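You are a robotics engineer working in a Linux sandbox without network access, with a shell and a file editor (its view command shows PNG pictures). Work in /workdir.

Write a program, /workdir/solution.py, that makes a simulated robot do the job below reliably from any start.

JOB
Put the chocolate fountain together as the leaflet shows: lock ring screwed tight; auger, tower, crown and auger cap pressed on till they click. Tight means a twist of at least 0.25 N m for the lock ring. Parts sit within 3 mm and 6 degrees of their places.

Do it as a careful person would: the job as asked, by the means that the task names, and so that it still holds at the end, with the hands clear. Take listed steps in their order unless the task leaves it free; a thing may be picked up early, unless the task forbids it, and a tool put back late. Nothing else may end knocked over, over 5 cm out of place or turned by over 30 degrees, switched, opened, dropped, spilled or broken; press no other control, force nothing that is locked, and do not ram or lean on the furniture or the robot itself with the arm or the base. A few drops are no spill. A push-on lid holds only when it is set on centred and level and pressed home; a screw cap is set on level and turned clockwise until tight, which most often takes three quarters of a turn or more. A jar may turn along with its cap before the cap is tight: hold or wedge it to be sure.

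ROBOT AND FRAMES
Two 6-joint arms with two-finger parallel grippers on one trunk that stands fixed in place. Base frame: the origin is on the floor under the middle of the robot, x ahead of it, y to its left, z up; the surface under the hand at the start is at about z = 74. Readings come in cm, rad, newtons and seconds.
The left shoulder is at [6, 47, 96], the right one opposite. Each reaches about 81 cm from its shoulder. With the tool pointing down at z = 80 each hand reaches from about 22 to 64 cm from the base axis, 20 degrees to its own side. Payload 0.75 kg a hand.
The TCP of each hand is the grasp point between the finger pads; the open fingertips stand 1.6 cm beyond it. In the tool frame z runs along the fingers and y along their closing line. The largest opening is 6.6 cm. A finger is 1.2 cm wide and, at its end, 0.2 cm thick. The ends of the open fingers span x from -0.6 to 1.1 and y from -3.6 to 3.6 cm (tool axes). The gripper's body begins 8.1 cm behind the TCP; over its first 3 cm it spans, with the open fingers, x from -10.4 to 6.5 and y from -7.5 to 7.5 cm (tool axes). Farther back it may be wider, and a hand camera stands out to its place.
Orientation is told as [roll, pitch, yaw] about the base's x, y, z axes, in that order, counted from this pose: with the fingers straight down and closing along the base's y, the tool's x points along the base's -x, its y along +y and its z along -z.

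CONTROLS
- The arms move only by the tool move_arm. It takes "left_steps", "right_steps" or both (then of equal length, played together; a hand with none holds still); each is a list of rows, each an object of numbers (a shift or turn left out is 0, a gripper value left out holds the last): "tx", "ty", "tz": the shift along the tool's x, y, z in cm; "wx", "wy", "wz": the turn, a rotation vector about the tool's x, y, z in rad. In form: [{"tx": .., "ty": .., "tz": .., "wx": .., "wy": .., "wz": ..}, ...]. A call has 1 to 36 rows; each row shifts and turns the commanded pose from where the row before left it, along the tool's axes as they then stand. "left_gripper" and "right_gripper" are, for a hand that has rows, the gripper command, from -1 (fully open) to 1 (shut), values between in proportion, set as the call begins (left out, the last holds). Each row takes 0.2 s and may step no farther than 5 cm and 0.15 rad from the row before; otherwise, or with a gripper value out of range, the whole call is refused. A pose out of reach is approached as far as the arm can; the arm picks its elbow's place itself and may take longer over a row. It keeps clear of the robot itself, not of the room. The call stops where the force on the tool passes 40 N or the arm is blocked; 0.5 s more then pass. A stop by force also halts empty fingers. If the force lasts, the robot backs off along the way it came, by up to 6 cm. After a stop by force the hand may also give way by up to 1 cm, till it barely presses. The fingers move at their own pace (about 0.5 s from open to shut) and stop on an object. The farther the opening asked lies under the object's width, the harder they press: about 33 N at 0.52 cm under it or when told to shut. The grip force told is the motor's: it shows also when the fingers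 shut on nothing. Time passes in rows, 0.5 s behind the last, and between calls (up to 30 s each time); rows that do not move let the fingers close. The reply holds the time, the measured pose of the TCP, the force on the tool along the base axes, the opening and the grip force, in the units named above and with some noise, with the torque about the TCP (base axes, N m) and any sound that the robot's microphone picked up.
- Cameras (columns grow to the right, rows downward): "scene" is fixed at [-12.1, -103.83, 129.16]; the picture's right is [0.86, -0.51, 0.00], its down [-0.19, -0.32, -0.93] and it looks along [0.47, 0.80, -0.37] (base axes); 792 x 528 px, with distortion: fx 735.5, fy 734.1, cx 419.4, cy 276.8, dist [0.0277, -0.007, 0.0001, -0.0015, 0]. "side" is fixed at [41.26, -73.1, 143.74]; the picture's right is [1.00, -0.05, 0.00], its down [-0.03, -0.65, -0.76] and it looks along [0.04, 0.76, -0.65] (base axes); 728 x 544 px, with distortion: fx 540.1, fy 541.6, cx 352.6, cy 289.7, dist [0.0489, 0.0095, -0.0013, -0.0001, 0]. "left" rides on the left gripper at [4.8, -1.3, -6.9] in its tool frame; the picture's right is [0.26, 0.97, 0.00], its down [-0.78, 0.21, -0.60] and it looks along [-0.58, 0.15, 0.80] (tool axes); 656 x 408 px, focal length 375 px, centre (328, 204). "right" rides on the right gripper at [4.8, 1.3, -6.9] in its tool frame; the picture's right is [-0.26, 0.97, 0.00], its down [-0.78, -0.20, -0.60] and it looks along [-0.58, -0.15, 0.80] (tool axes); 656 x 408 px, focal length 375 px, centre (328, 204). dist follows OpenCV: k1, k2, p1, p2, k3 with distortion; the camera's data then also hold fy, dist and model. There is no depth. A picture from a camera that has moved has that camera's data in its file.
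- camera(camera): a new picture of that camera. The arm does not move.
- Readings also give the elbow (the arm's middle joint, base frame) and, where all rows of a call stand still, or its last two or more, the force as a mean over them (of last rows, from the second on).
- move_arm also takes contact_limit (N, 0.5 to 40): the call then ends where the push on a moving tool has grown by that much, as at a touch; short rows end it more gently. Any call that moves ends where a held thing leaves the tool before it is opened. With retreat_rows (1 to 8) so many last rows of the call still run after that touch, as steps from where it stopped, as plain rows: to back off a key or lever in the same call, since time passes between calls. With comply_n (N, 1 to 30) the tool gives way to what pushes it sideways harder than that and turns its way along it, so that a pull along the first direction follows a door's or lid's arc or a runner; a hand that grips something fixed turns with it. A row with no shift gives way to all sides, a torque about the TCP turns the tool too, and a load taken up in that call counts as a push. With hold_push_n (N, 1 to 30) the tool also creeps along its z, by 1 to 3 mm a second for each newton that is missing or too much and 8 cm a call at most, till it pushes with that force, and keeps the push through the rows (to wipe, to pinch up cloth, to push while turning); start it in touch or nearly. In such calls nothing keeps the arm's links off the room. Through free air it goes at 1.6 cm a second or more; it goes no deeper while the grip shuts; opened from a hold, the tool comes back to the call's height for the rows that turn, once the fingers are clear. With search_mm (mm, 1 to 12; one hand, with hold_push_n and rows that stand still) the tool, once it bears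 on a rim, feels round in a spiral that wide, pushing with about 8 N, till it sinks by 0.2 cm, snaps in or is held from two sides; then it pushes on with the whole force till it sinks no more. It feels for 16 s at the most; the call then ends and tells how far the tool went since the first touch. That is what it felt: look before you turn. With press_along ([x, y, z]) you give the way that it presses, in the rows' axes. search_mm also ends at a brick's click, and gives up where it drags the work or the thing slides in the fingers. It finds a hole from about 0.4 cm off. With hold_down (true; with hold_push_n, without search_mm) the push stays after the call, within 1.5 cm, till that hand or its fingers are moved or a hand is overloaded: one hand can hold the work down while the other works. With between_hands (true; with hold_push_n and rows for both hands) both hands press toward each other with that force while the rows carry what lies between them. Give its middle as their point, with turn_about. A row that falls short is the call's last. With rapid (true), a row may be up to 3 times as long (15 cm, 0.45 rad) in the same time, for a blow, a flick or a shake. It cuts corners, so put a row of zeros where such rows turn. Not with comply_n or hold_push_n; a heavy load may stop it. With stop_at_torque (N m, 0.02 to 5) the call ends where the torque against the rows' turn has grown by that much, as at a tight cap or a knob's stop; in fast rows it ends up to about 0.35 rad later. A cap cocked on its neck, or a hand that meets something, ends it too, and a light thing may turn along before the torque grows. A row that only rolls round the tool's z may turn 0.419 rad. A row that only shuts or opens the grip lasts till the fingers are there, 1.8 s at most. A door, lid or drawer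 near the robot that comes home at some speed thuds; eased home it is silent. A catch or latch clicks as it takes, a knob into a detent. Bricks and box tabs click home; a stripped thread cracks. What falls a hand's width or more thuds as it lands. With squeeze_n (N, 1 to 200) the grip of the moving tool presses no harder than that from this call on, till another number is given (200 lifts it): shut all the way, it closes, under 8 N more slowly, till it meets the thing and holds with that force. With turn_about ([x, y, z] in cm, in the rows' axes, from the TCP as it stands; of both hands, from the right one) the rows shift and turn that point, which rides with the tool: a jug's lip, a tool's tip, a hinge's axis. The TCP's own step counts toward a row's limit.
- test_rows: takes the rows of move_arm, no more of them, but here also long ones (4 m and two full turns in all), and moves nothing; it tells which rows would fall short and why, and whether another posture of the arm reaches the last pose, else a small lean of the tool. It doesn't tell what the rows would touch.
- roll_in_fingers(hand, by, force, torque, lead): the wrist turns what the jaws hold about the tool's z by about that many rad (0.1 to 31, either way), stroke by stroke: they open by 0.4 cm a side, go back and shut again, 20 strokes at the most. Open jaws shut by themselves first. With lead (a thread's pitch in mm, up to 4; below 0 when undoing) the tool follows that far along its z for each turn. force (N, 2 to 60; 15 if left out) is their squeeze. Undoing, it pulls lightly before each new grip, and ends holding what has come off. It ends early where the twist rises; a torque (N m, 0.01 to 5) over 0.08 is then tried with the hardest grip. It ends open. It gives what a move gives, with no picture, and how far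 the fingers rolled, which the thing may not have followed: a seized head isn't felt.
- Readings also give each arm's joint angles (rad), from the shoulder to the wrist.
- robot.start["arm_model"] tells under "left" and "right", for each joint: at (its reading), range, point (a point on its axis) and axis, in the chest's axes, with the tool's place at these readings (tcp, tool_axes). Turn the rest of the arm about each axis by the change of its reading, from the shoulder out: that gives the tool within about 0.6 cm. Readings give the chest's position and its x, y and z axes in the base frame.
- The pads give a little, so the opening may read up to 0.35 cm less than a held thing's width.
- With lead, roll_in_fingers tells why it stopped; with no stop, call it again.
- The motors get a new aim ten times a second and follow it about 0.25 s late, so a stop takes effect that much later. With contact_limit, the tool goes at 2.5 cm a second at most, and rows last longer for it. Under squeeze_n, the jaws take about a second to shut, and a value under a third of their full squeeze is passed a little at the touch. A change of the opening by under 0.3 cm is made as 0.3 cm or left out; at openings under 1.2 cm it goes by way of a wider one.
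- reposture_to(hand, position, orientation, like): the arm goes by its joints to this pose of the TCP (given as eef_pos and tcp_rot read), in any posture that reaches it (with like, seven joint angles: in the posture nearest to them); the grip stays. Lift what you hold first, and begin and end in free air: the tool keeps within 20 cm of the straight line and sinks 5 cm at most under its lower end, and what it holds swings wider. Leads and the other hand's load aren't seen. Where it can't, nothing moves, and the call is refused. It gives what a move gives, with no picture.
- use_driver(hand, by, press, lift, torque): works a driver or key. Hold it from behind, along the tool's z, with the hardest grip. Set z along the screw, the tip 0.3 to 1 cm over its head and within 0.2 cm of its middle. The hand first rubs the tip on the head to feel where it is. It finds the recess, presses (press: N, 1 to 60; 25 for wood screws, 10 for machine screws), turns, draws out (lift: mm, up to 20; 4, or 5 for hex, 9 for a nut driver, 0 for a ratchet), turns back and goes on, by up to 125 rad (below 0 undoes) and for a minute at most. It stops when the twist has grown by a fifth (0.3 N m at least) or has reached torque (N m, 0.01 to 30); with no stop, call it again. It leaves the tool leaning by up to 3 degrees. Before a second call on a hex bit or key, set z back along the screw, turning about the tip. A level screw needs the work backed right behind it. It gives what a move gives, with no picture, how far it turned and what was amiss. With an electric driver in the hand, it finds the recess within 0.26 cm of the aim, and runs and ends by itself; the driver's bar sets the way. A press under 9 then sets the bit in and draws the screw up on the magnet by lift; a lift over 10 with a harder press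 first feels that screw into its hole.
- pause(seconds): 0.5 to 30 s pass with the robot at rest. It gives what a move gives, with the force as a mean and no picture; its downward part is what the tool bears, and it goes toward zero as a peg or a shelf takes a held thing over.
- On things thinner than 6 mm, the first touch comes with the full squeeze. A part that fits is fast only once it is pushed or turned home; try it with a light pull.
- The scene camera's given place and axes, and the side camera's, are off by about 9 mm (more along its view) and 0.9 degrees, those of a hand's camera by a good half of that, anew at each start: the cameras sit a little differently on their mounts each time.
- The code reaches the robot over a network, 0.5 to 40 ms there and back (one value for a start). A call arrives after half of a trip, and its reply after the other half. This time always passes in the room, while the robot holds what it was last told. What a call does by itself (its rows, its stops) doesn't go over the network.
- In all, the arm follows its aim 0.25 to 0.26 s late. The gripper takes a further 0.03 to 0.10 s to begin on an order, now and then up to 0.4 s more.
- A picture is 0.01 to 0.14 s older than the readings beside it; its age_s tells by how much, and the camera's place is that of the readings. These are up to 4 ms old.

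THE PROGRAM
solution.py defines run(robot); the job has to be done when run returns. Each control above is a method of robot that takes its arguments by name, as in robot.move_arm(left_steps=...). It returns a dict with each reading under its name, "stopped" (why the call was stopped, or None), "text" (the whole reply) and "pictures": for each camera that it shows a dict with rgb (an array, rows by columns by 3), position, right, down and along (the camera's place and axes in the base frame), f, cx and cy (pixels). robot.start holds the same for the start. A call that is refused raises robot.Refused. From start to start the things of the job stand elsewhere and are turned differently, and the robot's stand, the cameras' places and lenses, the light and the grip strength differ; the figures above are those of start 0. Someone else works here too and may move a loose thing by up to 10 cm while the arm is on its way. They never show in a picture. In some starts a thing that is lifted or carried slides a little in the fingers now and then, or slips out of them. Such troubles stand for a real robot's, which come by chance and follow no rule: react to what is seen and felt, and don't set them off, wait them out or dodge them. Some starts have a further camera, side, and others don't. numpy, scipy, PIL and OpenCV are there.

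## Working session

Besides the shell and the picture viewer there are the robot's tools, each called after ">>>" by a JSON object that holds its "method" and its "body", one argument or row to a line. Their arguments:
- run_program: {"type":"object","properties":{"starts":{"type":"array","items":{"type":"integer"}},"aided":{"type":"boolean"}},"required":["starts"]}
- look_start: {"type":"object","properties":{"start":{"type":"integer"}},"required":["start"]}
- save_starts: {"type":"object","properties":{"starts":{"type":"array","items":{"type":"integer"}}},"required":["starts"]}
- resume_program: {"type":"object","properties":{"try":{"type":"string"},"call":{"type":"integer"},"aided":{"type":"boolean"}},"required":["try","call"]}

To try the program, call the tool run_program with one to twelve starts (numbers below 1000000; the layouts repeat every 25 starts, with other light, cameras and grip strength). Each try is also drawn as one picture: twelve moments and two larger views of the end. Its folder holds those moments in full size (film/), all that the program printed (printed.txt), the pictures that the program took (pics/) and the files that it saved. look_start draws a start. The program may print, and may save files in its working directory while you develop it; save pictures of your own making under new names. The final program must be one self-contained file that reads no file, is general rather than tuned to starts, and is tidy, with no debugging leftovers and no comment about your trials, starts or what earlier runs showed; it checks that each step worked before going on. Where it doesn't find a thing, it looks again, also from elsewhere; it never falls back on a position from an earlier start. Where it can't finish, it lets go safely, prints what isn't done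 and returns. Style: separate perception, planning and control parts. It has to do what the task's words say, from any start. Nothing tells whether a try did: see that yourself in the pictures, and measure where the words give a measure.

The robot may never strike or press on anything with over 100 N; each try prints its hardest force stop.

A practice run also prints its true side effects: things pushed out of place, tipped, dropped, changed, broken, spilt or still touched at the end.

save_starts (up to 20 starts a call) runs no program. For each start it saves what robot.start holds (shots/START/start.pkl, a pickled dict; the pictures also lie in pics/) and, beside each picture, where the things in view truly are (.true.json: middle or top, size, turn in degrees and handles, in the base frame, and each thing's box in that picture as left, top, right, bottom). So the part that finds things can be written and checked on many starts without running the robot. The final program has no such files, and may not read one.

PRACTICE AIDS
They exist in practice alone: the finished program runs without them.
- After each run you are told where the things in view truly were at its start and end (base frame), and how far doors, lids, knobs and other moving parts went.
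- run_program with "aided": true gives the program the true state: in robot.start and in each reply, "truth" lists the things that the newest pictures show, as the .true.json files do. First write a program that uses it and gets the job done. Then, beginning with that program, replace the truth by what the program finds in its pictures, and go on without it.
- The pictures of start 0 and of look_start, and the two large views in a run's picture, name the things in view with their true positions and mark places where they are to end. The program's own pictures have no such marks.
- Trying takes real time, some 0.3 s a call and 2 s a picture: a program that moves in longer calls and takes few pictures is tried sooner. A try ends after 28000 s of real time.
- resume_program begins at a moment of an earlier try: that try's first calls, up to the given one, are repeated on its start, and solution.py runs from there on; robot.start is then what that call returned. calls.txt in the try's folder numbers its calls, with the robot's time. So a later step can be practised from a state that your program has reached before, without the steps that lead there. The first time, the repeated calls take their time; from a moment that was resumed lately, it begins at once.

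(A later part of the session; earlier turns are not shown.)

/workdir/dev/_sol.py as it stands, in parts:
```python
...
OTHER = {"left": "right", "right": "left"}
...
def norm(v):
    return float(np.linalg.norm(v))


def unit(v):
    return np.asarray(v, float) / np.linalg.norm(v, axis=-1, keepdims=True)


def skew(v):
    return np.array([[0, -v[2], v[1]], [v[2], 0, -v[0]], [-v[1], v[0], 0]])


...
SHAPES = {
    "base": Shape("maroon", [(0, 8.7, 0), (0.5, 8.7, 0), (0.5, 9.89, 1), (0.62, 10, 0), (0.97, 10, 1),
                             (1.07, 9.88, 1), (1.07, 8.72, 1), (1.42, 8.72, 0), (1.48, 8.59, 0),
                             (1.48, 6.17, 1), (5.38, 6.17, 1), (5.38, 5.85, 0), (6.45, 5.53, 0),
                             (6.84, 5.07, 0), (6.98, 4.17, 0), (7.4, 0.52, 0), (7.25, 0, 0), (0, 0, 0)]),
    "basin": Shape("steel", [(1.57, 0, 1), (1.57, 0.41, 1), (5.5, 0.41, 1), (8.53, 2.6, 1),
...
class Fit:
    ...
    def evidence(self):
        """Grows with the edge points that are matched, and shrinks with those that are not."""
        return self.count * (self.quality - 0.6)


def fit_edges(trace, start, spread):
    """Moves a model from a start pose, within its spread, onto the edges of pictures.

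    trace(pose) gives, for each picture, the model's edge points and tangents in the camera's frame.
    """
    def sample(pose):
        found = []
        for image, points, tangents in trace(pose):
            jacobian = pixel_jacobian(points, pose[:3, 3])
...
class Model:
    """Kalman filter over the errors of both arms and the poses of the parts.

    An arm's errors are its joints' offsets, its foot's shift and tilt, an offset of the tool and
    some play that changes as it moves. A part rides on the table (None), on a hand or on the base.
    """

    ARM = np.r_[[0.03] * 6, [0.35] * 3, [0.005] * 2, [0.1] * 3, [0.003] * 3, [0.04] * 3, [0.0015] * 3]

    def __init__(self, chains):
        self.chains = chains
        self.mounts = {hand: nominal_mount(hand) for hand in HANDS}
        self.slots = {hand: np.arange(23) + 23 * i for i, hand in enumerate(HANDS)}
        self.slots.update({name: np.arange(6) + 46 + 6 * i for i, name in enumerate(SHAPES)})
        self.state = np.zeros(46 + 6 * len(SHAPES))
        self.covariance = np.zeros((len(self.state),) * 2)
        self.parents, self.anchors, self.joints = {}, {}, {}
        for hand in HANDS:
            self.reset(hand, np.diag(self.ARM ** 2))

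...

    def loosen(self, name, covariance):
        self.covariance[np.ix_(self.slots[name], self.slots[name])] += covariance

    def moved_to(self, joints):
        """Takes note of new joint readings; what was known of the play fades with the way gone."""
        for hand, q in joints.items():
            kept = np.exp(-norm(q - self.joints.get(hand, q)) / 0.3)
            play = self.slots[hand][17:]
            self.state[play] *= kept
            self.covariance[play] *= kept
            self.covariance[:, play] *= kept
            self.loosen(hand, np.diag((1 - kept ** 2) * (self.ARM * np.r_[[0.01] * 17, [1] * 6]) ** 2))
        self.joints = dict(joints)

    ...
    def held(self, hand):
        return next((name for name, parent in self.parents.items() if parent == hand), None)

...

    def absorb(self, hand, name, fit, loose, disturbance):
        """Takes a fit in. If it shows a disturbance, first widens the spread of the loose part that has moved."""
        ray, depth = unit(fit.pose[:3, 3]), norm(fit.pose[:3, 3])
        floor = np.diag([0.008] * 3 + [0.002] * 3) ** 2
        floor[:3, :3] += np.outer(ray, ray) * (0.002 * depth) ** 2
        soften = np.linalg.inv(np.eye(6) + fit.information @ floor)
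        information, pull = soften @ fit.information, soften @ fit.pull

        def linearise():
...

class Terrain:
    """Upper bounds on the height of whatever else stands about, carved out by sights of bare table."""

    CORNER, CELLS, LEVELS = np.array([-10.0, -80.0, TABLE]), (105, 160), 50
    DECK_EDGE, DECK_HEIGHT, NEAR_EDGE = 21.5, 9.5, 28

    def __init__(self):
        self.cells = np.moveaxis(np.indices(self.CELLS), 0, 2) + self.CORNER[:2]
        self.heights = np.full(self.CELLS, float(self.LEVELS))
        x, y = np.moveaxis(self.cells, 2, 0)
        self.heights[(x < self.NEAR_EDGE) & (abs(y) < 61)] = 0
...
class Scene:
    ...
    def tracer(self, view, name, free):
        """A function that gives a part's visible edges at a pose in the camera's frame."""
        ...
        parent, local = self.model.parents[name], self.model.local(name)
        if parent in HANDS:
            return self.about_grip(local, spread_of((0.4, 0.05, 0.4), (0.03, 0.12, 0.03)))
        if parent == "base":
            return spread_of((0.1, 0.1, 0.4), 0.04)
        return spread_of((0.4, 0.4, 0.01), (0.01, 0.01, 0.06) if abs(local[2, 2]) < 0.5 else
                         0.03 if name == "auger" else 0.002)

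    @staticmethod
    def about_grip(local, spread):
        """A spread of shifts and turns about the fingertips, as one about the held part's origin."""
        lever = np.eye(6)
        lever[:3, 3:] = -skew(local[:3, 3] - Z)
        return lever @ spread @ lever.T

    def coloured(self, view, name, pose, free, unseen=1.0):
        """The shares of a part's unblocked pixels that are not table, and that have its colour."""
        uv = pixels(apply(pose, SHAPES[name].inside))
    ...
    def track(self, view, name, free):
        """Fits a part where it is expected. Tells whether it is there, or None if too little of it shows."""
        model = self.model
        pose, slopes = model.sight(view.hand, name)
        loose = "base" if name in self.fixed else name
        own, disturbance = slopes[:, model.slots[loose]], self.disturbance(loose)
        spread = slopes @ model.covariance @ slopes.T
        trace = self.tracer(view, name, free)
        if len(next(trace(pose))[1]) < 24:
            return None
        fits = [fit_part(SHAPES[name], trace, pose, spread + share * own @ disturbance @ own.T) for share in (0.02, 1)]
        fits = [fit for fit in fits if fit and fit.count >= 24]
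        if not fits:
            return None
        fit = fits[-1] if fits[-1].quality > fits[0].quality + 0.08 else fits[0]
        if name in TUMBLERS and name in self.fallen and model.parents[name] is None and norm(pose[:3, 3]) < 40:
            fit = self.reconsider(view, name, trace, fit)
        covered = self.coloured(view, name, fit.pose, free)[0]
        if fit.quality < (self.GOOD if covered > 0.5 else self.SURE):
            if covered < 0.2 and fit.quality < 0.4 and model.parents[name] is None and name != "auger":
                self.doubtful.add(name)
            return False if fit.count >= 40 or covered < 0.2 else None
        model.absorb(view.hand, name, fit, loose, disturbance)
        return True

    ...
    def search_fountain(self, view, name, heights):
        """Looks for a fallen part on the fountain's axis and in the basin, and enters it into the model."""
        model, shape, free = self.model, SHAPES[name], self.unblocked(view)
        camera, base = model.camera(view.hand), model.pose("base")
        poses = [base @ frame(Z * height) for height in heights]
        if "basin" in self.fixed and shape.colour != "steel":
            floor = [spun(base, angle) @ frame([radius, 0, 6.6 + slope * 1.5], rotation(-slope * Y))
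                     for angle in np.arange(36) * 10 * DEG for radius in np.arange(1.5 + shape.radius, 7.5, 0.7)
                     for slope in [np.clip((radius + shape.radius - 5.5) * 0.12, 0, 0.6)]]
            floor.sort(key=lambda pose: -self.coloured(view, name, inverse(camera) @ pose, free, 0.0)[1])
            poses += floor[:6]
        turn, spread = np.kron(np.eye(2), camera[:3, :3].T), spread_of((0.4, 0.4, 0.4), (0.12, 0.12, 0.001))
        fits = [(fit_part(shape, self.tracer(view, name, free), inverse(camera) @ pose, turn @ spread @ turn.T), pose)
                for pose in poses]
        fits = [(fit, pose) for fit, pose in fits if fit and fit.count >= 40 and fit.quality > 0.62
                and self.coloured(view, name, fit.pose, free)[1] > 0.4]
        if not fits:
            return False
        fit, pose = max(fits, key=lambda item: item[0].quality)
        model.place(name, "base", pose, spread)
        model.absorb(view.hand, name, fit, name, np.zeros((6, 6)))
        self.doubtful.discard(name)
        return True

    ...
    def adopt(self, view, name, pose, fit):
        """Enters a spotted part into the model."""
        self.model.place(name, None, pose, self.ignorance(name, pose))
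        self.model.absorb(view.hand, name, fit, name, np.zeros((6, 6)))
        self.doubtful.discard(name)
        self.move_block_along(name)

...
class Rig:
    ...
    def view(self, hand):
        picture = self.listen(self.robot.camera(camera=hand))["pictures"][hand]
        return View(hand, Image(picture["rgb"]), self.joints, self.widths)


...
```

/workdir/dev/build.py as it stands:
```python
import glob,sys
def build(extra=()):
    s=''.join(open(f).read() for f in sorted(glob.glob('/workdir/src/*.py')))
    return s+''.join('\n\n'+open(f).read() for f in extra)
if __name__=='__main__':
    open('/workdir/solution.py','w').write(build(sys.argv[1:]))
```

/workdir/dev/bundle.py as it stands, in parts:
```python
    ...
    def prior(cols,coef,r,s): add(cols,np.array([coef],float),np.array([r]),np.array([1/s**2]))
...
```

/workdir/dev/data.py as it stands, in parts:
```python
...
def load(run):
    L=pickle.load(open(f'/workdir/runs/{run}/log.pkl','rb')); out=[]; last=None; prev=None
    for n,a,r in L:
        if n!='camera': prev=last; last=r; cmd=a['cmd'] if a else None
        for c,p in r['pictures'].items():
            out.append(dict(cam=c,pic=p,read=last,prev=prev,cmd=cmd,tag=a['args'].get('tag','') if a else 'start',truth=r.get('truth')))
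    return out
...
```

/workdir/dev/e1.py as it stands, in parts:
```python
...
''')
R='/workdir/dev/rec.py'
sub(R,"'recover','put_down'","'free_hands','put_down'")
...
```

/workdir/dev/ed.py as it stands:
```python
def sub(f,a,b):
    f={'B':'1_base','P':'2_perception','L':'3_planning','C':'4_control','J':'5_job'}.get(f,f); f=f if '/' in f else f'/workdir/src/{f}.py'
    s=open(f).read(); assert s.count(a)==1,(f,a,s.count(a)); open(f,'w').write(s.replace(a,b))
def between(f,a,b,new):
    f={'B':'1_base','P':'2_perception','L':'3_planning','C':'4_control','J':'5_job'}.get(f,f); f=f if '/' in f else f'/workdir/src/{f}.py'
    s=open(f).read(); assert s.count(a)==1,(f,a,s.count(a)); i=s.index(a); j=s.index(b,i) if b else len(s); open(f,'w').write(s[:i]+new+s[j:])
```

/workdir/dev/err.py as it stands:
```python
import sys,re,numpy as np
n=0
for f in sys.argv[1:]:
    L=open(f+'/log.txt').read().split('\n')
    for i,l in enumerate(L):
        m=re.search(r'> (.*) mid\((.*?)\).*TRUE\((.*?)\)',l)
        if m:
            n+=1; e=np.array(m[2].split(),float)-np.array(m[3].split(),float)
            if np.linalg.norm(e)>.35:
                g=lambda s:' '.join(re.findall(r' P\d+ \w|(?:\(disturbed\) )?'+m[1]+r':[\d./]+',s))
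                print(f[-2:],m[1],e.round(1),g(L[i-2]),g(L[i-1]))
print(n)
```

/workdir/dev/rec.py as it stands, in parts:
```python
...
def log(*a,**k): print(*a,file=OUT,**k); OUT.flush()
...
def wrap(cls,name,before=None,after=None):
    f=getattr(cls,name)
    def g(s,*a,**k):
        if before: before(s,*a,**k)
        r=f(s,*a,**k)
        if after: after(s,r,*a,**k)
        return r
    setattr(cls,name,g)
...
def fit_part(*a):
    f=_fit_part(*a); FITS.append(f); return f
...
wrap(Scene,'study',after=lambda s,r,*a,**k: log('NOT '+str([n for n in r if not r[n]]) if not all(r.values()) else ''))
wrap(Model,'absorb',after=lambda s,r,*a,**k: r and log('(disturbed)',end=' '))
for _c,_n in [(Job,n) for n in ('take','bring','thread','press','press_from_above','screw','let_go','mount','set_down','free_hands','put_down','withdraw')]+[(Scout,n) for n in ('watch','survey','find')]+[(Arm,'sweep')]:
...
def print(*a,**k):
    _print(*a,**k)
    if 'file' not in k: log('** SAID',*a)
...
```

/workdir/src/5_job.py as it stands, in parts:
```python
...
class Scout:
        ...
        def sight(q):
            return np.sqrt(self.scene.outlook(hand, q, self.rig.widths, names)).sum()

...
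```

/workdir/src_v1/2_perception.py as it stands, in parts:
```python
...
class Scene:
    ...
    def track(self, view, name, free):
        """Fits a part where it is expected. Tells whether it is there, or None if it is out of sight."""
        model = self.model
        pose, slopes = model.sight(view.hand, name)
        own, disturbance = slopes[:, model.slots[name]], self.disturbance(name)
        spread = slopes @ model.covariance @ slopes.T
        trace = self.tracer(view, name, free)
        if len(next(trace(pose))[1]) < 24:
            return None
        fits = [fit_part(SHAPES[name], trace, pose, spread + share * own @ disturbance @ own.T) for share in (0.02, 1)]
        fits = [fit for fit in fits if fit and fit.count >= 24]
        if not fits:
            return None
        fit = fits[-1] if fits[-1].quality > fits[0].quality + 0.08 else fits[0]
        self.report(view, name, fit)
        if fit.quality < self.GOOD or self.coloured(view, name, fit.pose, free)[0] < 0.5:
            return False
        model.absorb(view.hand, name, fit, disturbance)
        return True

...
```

```bash
cd /workdir/dev; python err.py ../runs/041_* | cut -c1-150; sed -n 60,100p tools.py; cat bench.py | head -50
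```

```text
63 small tier [-0.1 -0.3  0.1]  P208 r small tier:0.81/217  P209 l (disturbed) small tier:0.90/67
76 auger [-0.6 -0.3  0.1]  P125 l auger:0.91/70  P126 r auger:0.37/235
76 auger [-0.3 -0.2  0. ]  P130 l auger:0.91/66  P131 r (disturbed) auger:0.89/222
76 auger [-0.4 -0.4 -0.2]  P132 l (disturbed) auger:0.91/67  P133 r (disturbed) auger:0.86/221
76 auger [-0.5 -0.5 -0.2]  P134 l (disturbed) auger:0.90/71  P135 r auger:0.85/210
76 auger [-0.6 -0.5 -0.1]  P137 l auger:0.95/64  P138 r (disturbed) auger:0.82/221
76 auger [-0.4 -0.3 -0.3]  P139 l auger:0.91/67  P140 r (disturbed) auger:0.87/203
76 auger [-0.3 -0.3 -0.1]  P141 l auger:0.93/69  P142 r auger:0.86/208
76 auger [-0.4 -0.3 -0.1]  P143 l (disturbed) auger:0.93/68  P144 r auger:0.87/190
76 auger [-0.5 -0.4 -0.1]  P145 l auger:1.00/58  P146 r auger:0.88/221
78 lock ring [-0.1 -0.3  0. ]  P62 l lock ring:0.86/314  P63 r
78 lock ring [-0.2 -0.2 -0.9]  P82 l lock ring:0.94/253  P83 r (disturbed) lock ring:0.95/20
78 auger [ 0.  -0.  -0.8]  P113 l auger:0.87/104  P114 r auger:0.84/177
78 auger [-0.  -0.  -0.7]  P115 l auger:0.90/87  P116 r auger:0.85/212
78 large tier [ 0.3  0.  -0.2]  P157 r (disturbed) large tier:0.65/253  P158 l
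78 crown [-0.4  0.3 -0. ]  P232 r crown:0.88/374  P233 l
78 auger cap [-0.2 -0.2  0.2]  P261 l auger cap:1.00/80  P262 r
79 sealing ring [-0.3  0.4 -0.2]  P46 l sealing ring:0.93/316  P47 r (disturbed) sealing ring:0.76/96
79 tower [ 0.2 -0.3 -0.1]  P139 r tower:0.87/369  P140 l tower:0.70/224
79 large tier [-0.2 -0.4  0.3]  P165 r (disturbed) large tier:0.81/129  P166 l (disturbed) large tier:0.83/58
79 medium tier [ 0.4 -0.3 -0.1]  P205 r medium tier:0.70/164  P206 l (disturbed) medium tier:0.83/108
79 auger cap [-0.4 -0.1  0.1]  P267 l auger cap:0.94/72  P268 r
79 auger cap [-0.1 -0.   0.3]  P281 l auger cap:0.95/73  P282 r
80 sealing ring [ 0.3  0.5 -0.2]  P56 l (disturbed) sealing ring:0.81/74  P57 r sealing ring:0.58/38
80 large tier [ 0.2 -0.3  0.2]  P167 r large tier:0.65/245  P168 l (disturbed) large tier:0.83/111
80 medium tier [-0.6 -0.1  0. ]  P187 r medium tier:0.71/242  P188 l
80 auger cap [-0.2 -0.1  0.4]  P276 l auger cap:0.96/73  P277 r
81 basin [-0.  -0.3  0.2]  P24 l basin:0.90/51  P25 r (disturbed) basin:0.89/306
81 large tier [ 0.4 -0.3 -0. ]  P181 r (disturbed) large tier:0.76/143  P182 l (disturbed) large tier:0.76/104
81 large tier [ 0.4 -0.3 -0.1]  P186 r large tier:0.77/143  P187 l (disturbed) large tier:0.71/104
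81 large tier [-0.5  0.3  0.5]  P192 r (disturbed) large tier:0.71/105  P193 l (disturbed) large tier:0.63/83
81 large tier [-0.6  0.4  0.5]  P194 r (disturbed) large tier:0.81/99  P195 l (disturbed) large tier:0.65/84
81 large tier [-0.4  0.4  0.4]  P196 r (disturbed) large tier:0.86/76  P197 l (disturbed) large tier:0.67/82
81 large tier [-0.1  0.8  0.5]  P198 r (disturbed) large tier:0.58/69  P199 l (disturbed) large tier:0.62/60
81 large tier [-0.2  0.4  0.5]  P200 r large tier:0.40/42  P201 l large tier:0.75/65
82 tower [ 0.4 -0.4 -0.2]  P150 r tower:0.94/326  P151 l (disturbed) tower:0.74/174
82 tower [-0.3  0.3 -0. ]  P152 r (disturbed) tower:0.93/313  P153 l tower:0.63/178
82 large tier [ 0.3 -0.2 -0.1]  P176 r (disturbed) large tier:0.77/166  P177 l (disturbed) large tier:0.86/93
933
            if isinstance(r,str): raise s.Refused(r)
            s.p+=name=='camera'
            return s.fill(r)
        return g
def true_start(run):
    k=int(run.split('start')[1])%25; t=[]
    for f in glob.glob(f'/workdir/shots/{k}/**/*.true.json',recursive=True):
        j=json.load(open(f)); t+=j if isinstance(j,list) else j['things']
    return truths(t)

class Run:
    """model snapshots and pictures of a run"""
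    def __init__(s,run):
        s.L=load(run); s.cams=[r for n,k,r in s.L if n=='camera']; s.snaps={x['p']:x for x in pickle.load(open(f'/workdir/runs/{run}/models.pkl','rb'))}
        s.chains={h:Chain(h,s.L[0][2]) for h in HANDS}
    def scene(s,p):
        import copy
        sc=Scene(s.chains); vars(sc.model).update(copy.deepcopy(s.snaps[p]['model'])); sc.doubtful=set(s.snaps[p]['doubtful']); sc.fixed=s.snaps[p].get('fixed',[]); sc.model.covariance=sc.model.covariance.astype(float)
        sc.report=lambda v,n,f: print(f'{n}:{f.quality:.2f}/{f.count}',end=' '); return sc
    def rgb(s,p): return rgb_of(s.cams[p]['pictures'][s.snaps[p]['hand']])
    def view(s,p): x=s.snaps[p]; return View(x['hand'],Image(s.rgb(p)),x['joints'],x['widths'])
    def truth(s,p): return truths(s.cams[p].get('truth',[]))
def crop(sc,view,rgb,point,half,scale):
    u,v=pixels(apply(inverse(sc.model.camera(view.hand)),point)); u,v=int(655-u),int(407-v); im=np.pad(overlay(sc,view,rgb,scale),((600,600),(600,600),(0,0)))
    raw=np.pad(cv2.resize(np.ascontiguousarray(rgb[::-1,::-1,::-1]),None,fx=scale,fy=scale,interpolation=cv2.INTER_CUBIC),((600,600),(600,600),(0,0)))
    f=lambda a: a[600+(v-half[1])*scale:600+(v+half[1])*scale,600+(u-half[0])*scale:600+(u+half[0])*scale]
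    return f(raw),f(im)
def scatter(x,y,c,title,size=250):
    im=np.full((size,size,3),255,np.uint8); lx,hx,ly,hy=min(x.min(),0),max(x.max(),0),min(y.min(),0),max(y.max(),0)
    f=lambda a,b:(int(10+(a-lx)/(hx-lx+1e-9)*(size-20)),int(size-10-(b-ly)/(hy-ly+1e-9)*(size-40)))
    cv2.line(im,f(lx,0),f(hx,0),(200,200,200)); cv2.line(im,f(0,ly),f(0,hy),(200,200,200))
    for a,b,k in zip(x,y,c): cv2.circle(im,f(a,b),2,(0,0,255) if k>.1 else (255,0,0) if k<-.1 else (120,120,120),-1)
    cv2.putText(im,f'{title} x{lx:.1f}..{hx:.1f} y{ly:.2f}..{hy:.2f}',(2,14),0,.42,(0,0,0)); return im
class StateRun(Run):
    """pictures of a run with the model as it was at the start of a step"""
    def __init__(s,run,step):
        s.L=load(run); s.chains={h:Chain(h,s.L[0][2]) for h in HANDS}; s.cams=[]; s.snaps={}; last=s.L[0][2]
        st=pickle.load(open(f'/workdir/runs/{run}/state_{step.replace(" ","_")}.pkl','rb'))
        for n,k,r in s.L:
            if isinstance(r,str): continue
            if n=='camera':
"""bench.py TAG: per-view spotting over the surveys of runs"""
import os; os.environ['OMP_NUM_THREADS']=os.environ['OPENBLAS_NUM_THREADS']='1'
from tools import *
from multiprocessing import Pool
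cv2.setNumThreads(1)
RUNS=['023_start1','023_start2','023_start3','023_start4','024_start5','025_start6','025_start7','025_start8','025_start9','025_start10','025_start11']+os.environ.get('MORE','').split()
NAMES=sys.argv[2:] or [n for n in SHAPES if n!='block']
def one(run):
    R=StateRun(run,'basin'); out=[]
    for p in range(16):
        v=R.view(p); T=R.truth(p)
        for n in NAMES:
            sc=R.scene(p); sc.model.moved_to(v.joints); free=sc.unblocked(v); m=sc.model
            true=apply(T[n],SHAPES[n].middle) if n in T else None
            for o in list(SHAPES)[list(SHAPES).index(n):]:
                if o!='block' or n=='auger': m.parents.pop(o,None)
            t=time.process_time(); f=sc.spot(v,n,free); t=time.process_time()-t
            cam=m.camera(v.hand)
            vis=0 if true is None else lookup(free,pixels(apply(inverse(cam)@(T[n] if n!='tower' else frame(true-SHAPES[n].middle*[1,1,1]*0,np.eye(3)*0.3)),SHAPES[n].inside))).mean()
            got=None if f is None else apply(cam@f[2].pose,SHAPES[n].middle)
            out.append((run,p,n,vis,None if f is None else f[0],None if got is None else 99 if true is None else norm((got-true)[:2]),t))
    return out
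if __name__=='__main__':
    res=sum(Pool(2).map(one,RUNS,1),[]); pickle.dump(res,open(f'bench_{sys.argv[1]}.pkl','wb'))
    for n in NAMES:
        r=[x for x in res if x[2]==n]; vis=[x for x in r if x[3]>.8]; ok=lambda x:x[5] is not None and x[5]<2.5
        print(f'{n:13s} visible {len(vis)} found {sum(map(ok,vis))} all found {sum(map(ok,r))} false {[(x[0][9:],x[1],round(float(x[4]),2)) for x in r if x[5] is not None and not ok(x)]} t {np.mean([x[6] for x in r]):.2f} per run',[sum(ok(x) for x in r if x[0]==k) for k in RUNS])
```

```bash
cd /workdir/dev; cat > variants.py <<'E'
VARIANTS=dict(a={},p1=dict(p1=1),p2=dict(p1=1,p2=1),roll=dict(p1=1,p2=1,roll=1),play=dict(play=(.06,.003),slip=.005),
  soft=dict(p1=1,p2=1,roll=1,fs=.02,ft=.006,fd=.005),roll1=dict(p1=1,roll=1),rplay=dict(p1=1,p2=1,roll=1,play=(.03,.0015),slip=.002))
E
nohup python -W ignore refilter.py a,roll1,roll,rplay,soft 041_ 033_ > re1.txt 2>&1; cat re1.txt
```

```text
Still running in the background as job /tmp/bash_jobs.1000/195b74b8547a (pid 4437).
```

```bash
cd /workdir/dev; cat re1.txt; python - <<'E'
import pickle,numpy as np
np.set_printoptions(precision=1,suppress=True,floatmode='fixed',sign=' ')
R=pickle.load(open('re_a_roll1_roll_rplay_soft.pkl','rb'))
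T={}
for r in R: T.setdefault(r[1:4],{})[r[0]]=r
for k,v in T.items():
    if v['a'][4]<1 and max(np.linalg.norm(v[t][5]) for t in('roll','rplay','soft'))>.36: print(k,'%.1f'%v['a'][4],*[v[t][5] for t in v])
E
```

```text
a       hover n240 xy 0.150 z 0.054 >.27: 14 0 | bas 8/2 sea 12/4 loc 9/4 aug 18/6 tow 17/6 lar 22/6 med 11/6 sma 12/5 cro 11/8 aug 15/5
a       below n533 xy 0.143 z 0.086 >.27: 27 8 | bas 8/4 sea 11/10 loc 7/3 aug 20/16 tow 14/8 lar 22/7 med 16/5 sma 11/8 cro 13/8 aug 12/12
roll1   hover n241 xy 0.125 z 0.052 >.27: 5 0 | bas 6/3 sea 7/3 loc 6/4 aug 19/6 tow 17/6 lar 10/6 med 11/5 sma 13/5 cro 10/7 aug 11/5
roll1   below n532 xy 0.151 z 0.079 >.27: 15 5 | bas 8/4 sea 10/11 loc 5/3 aug 18/14 tow 11/8 lar 31/8 med 11/4 sma 11/7 cro 13/8 aug 11/8
roll    hover n240 xy 0.114 z 0.056 >.27: 3 1 | bas 6/3 sea 6/3 loc 6/4 aug 16/8 tow 14/6 lar 10/5 med 11/6 sma 12/5 cro 10/7 aug 11/5
roll    below n533 xy 0.113 z 0.081 >.27: 11 7 | bas 8/4 sea 10/10 loc 5/3 aug 15/15 tow 11/8 lar 12/7 med 12/4 sma 11/7 cro 13/8 aug 11/8
rplay   hover n241 xy 0.112 z 0.054 >.27: 2 0 | bas 6/3 sea 6/3 loc 6/4 aug 16/7 tow 14/6 lar 10/6 med 10/6 sma 13/5 cro 11/7 aug 11/5
rplay   below n532 xy 0.111 z 0.082 >.27: 11 7 | bas 7/4 sea 10/11 loc 5/3 aug 16/15 tow 11/8 lar 10/8 med 11/4 sma 11/6 cro 13/8 aug 11/8
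soft    hover n241 xy 0.117 z 0.053 >.27: 4 0 | bas 8/1 sea 6/2 loc 6/4 aug 15/6 tow 18/6 lar 10/6 med 11/5 sma 12/5 cro 10/7 aug 11/5
soft    below n532 xy 0.112 z 0.081 >.27: 11 5 | bas 8/5 sea 10/11 loc 6/3 aug 12/13 tow 13/8 lar 12/8 med 12/4 sma 12/7 cro 12/8 aug 11/9
('041_start76', 133, 'auger') -0.0 [-0.4 -0.4 -0.5] [-0.5 -0.4 -0.2] [-0.2 -0.3 -0.2] [-0.3 -0.3 -0.1] [-0.3 -0.2 -0.2]
('041_start76', 135, 'auger') -0.5 [-0.4 -0.4 -0.0] [-0.5 -0.4 -0.2] [-0.3 -0.3 -0.2] [-0.3 -0.3 -0.1] [-0.3 -0.2 -0.2]
('041_start76', 138, 'auger') 0.6 [-0.6 -0.5 -0.1] [-0.6 -0.5 -0.1] [-0.5 -0.4 -0.3] [-0.5 -0.4 -0.1] [-0.5 -0.4 -0.1]
('041_start76', 140, 'auger') -0.0 [-0.4 -0.3 -0.3] [-0.4 -0.2  0.2] [-0.3 -0.2 -0.3] [-0.4 -0.3 -0.1] [-0.1 -0.1  0.1]
('041_start78', 114, 'auger') -1.4 [ 0.0 -0.0 -0.8] [ 0.0 -0.0 -0.8] [ 0.0 -0.0 -0.9] [-0.0 -0.0 -0.8] [-0.0 -0.0 -0.8]
('041_start79', 140, 'tower') 0.2 [ 0.2 -0.3 -0.1] [ 0.2 -0.3 -0.1] [ 0.2 -0.3 -0.1] [ 0.2 -0.3 -0.1] [ 0.2 -0.3 -0.1]
('041_start80', 59, 'sealing ring') -0.7 [ 0.1 -0.3 -0.5] [ 0.3 -0.3 -0.5] [ 0.3 -0.2 -0.5] [ 0.3 -0.3 -0.6] [ 0.2 -0.3 -0.5]
('041_start80', 61, 'sealing ring') -0.7 [ 0.1 -0.3 -0.5] [ 0.3 -0.3 -0.5] [ 0.3 -0.2 -0.5] [ 0.3 -0.3 -0.6] [ 0.2 -0.3 -0.5]
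('041_start81', 197, 'large tier') -3.6 [ 0.0  0.1  0.2] [-0.1  0.1  0.2] [ 0.0  0.1  0.2] [ 0.0  0.1  0.1] [-0.2  0.2  0.3]
('041_start81', 199, 'large tier') -3.4 [ 0.3  0.5  0.2] [ 0.6  1.0 -0.3] [ 0.2  0.2 -0.3] [ 0.3  0.1 -0.4] [ 0.1  0.3 -0.1]
('033_start51', 113, 'auger') -0.0 [-0.3 -0.2 -0.3] [-0.2 -0.0  0.1] [-0.3 -0.1 -0.3] [-0.2 -0.1 -0.2] [-0.2 -0.0  0.1]
('033_start51', 115, 'auger') -0.0 [-0.4 -0.2 -0.1] [-0.4 -0.1 -0.1] [-0.4 -0.2 -0.1] [-0.3 -0.1 -0.2] [-0.2 -0.0 -0.1]
('033_start54', 144, 'tower') 0.4 [ 0.1 -0.3 -0.0] [ 0.1 -0.3 -0.0] [ 0.1 -0.3 -0.0] [ 0.1 -0.3 -0.0] [ 0.1 -0.4 -0.1]
('033_start54', 146, 'tower') -0.7 [ 0.1 -0.2 -0.1] [ 0.1 -0.2 -0.1] [ 0.0 -0.2 -0.1] [ 0.0 -0.1 -0.1] [ 0.1 -0.3 -0.1]
('033_start57', 134, 'tower') 0.2 [-0.4  0.3 -0.0] [-0.4  0.3 -0.0] [-0.0 -0.1 -0.0] [ 0.0 -0.1 -0.0] [-0.4  0.2  0.0]
('033_start58', 277, 'auger cap') -0.1 [ 0.0 -0.1 -0.6] [ 0.0 -0.2 -0.3] [-0.0 -0.2 -0.3] [-0.0 -0.2 -0.3] [-0.0 -0.2 -0.4]
('033_start62', 141, 'tower') -1.2 [-0.1  0.5  0.1] [ 0.1  0.4  0.0] [ 0.1  0.4  0.1] [ 0.1  0.4  0.1] [-0.0  0.4  0.1]
```

```bash
cd /workdir/dev; python - <<'E'
from ed import *
sub('P','''        return self.count * (self.quality - 0.6)

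''','''        return self.count * (self.quality - 0.6)

    def softened(self):
        """The information and the pull, with an allowance for errors that all of the edge points share."""
        ray, depth = unit(self.pose[:3, 3]), norm(self.pose[:3, 3])
        floor = np.diag([0.008] * 3 + [0.002] * 3) ** 2
        floor[:3, :3] += np.outer(ray, ray) * (0.002 * depth) ** 2
        soften = np.linalg.inv(np.eye(6) + self.information @ floor)
        return soften @ self.information, soften @ self.pull

''')
sub('P','''        self.parents, self.anchors, self.joints = {}, {}, {}
''','''        self.parents, self.anchors, self.joints = {}, {}, {}
        self.prior, self.sightings = None, []
''')
sub('P','''    def loosen(self, name, covariance):
        self.covariance[np.ix_(self.slots[name], self.slots[name])] += covariance
''','''    def padded(self, name, covariance):
        """The covariance of an arm or a part as one of the whole state."""
        whole = np.zeros_like(self.covariance)
        whole[np.ix_(self.slots[name], self.slots[name])] = covariance
        return whole

    def loosen(self, name, covariance):
        self.covariance, self.sightings = self.covariance + self.padded(name, covariance), []
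''')
sub('P','''            kept = np.exp(-norm(q - self.joints.get(hand, q)) / 0.3)
            play''','''            kept = np.exp(-norm(q - self.joints.get(hand, q)) / 0.3)
            if kept == 1:
                continue
            play''')
between('P','    def absorb(self','\n\nclass Terrain','''    def _mismatch(self, hand, name, fit):
        pose, slopes = self.sight(hand, name)
        return np.r_[pose[:3, 3] - fit.pose[:3, 3], skew(fit.pose[:3, 2]) @ pose[:3, 2]], slopes

    def _surprise(self, hand, name, fit, disturbance):
        (information, pull), (error, slopes) = fit.softened(), self._mismatch(hand, name, fit)
        spread = slopes @ (self.covariance + disturbance) @ slopes.T
        blend, force = np.eye(6) + information @ spread, pull - information @ error
        return np.linalg.slogdet(blend)[1] - force @ spread @ np.linalg.solve(blend, force)

    def _update(self, hand, name, fit):
        (information, pull), before = fit.softened(), self.state
        for _ in range(3):
            error, slopes = self._mismatch(hand, name, fit)
            gain = self.covariance @ slopes.T
            gain = gain @ np.linalg.inv(np.eye(6) + information @ slopes @ gain)
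            self.state = before + gain @ (pull - information @ (error - slopes @ (self.state - before)))
        covariance = self.covariance - gain @ information @ slopes @ self.covariance
        self.covariance = (covariance + covariance.T) / 2

    def absorb(self, hand, name, fit, disturbance=0.0):
        """Takes a fit in.

        If it shows a disturbance, that has come with the last move: all fits since then are weighed anew.
        """
        if not self.sightings:
            self.prior = self.state, self.covariance
        if self._surprise(hand, name, fit, 0.0) > self._surprise(hand, name, fit, disturbance) + 8:
            self.state, self.covariance = self.prior = self.prior[0], self.prior[1] + disturbance
            for sighting in self.sightings:
                self._update(*sighting)
        self._update(hand, name, fit)
        self.sightings.append((hand, name, fit))
''')
sub('P','''    ARM = np.r_[[0.03] * 6, [0.35] * 3, [0.005] * 2, [0.1] * 3, [0.003] * 3, [0.04] * 3, [0.0015] * 3]
''','''    ARM = np.r_[[0.03] * 6, [0.35] * 3, [0.005] * 2, [0.1] * 3, [0.003] * 3, [0.04] * 3, [0.0015] * 3]
    YIELD = np.r_[[0] * 17, [0.2] * 3, [0.01] * 3]  # the play of an arm that bears on something
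''')
sub('P','''    @staticmethod
    def about_grip(''','''    def upsets(self, hand, name):
        """How a part may have moved before a hand's camera: on its own, with the base, or as a laden arm yields."""
        model, loose = self.model, "base" if name in self.fixed else name
        whole = model.padded(loose, self.disturbance(loose))
        if loose == "base" and model.held(hand):
            whole += model.padded(hand, np.diag(model.YIELD ** 2))
        if model.parents[name] == OTHER[hand]:
            whole += model.padded(OTHER[hand], np.diag(model.YIELD ** 2))
        return whole

    @staticmethod
    def about_grip(''')
sub('P','''        loose = "base" if name in self.fixed else name
        own, disturbance = slopes[:, model.slots[loose]], self.disturbance(loose)
        spread = slopes @ model.covariance @ slopes.T
        trace = self.tracer(view, name, free)
''','''        trace, disturbance = self.tracer(view, name, free), self.upsets(view.hand, name)
''')
sub('P','''        fits = [fit_part(SHAPES[name], trace, pose, spread + share * own @ disturbance @ own.T) for share in (0.02, 1)]
''','''        fits = [fit_part(SHAPES[name], trace, pose, slopes @ (model.covariance + share * disturbance) @ slopes.T)
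                for share in (0.02, 1)]
''')
sub('P','model.absorb(view.hand, name, fit, loose, disturbance)','model.absorb(view.hand, name, fit, disturbance)')
sub('P','        model.absorb(view.hand, name, fit, name, np.zeros((6, 6)))','        model.absorb(view.hand, name, fit)')
sub('P','self.model.absorb(view.hand, name, fit, name, np.zeros((6, 6)))','self.model.absorb(view.hand, name, fit)')
sub('/workdir/dev/rec.py',"wrap(Model,'absorb',after=lambda s,r,*a,**k: r and log('(disturbed)',end=' '))","wrap(Model,'absorb',before=lambda s,h,n,f,d=0.0: s._surprise(h,n,f,0.0)>s._surprise(h,n,f,d)+8 and log('(disturbed)',end=' '))")
s=open('refilter.py').read(); i=s.index('def absorb'); j=s.index("exec(open('variants")
open('refilter2.py','w').write(s[:i]+s[j:])
E
awk 'length>120' ../src/*.py; time python -W ignore refilter2.py a 041_ 033_
```

```text
a       hover n240 xy 0.114 z 0.056 >.27: 3 1 | bas 6/3 sea 6/3 loc 6/4 aug 16/8 tow 14/6 lar 10/5 med 11/6 sma 12/5 cro 10/7 aug 11/5
a       below n533 xy 0.111 z 0.081 >.27: 10 7 | bas 8/4 sea 10/10 loc 5/3 aug 15/15 tow 11/8 lar 10/7 med 12/4 sma 11/7 cro 13/8 aug 11/8
real	6m31.897s
user	12m44.918s
sys	0m4.536s
```

```bash
cd /workdir/dev; python build.py rec.py
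```

```text
(no output)
```

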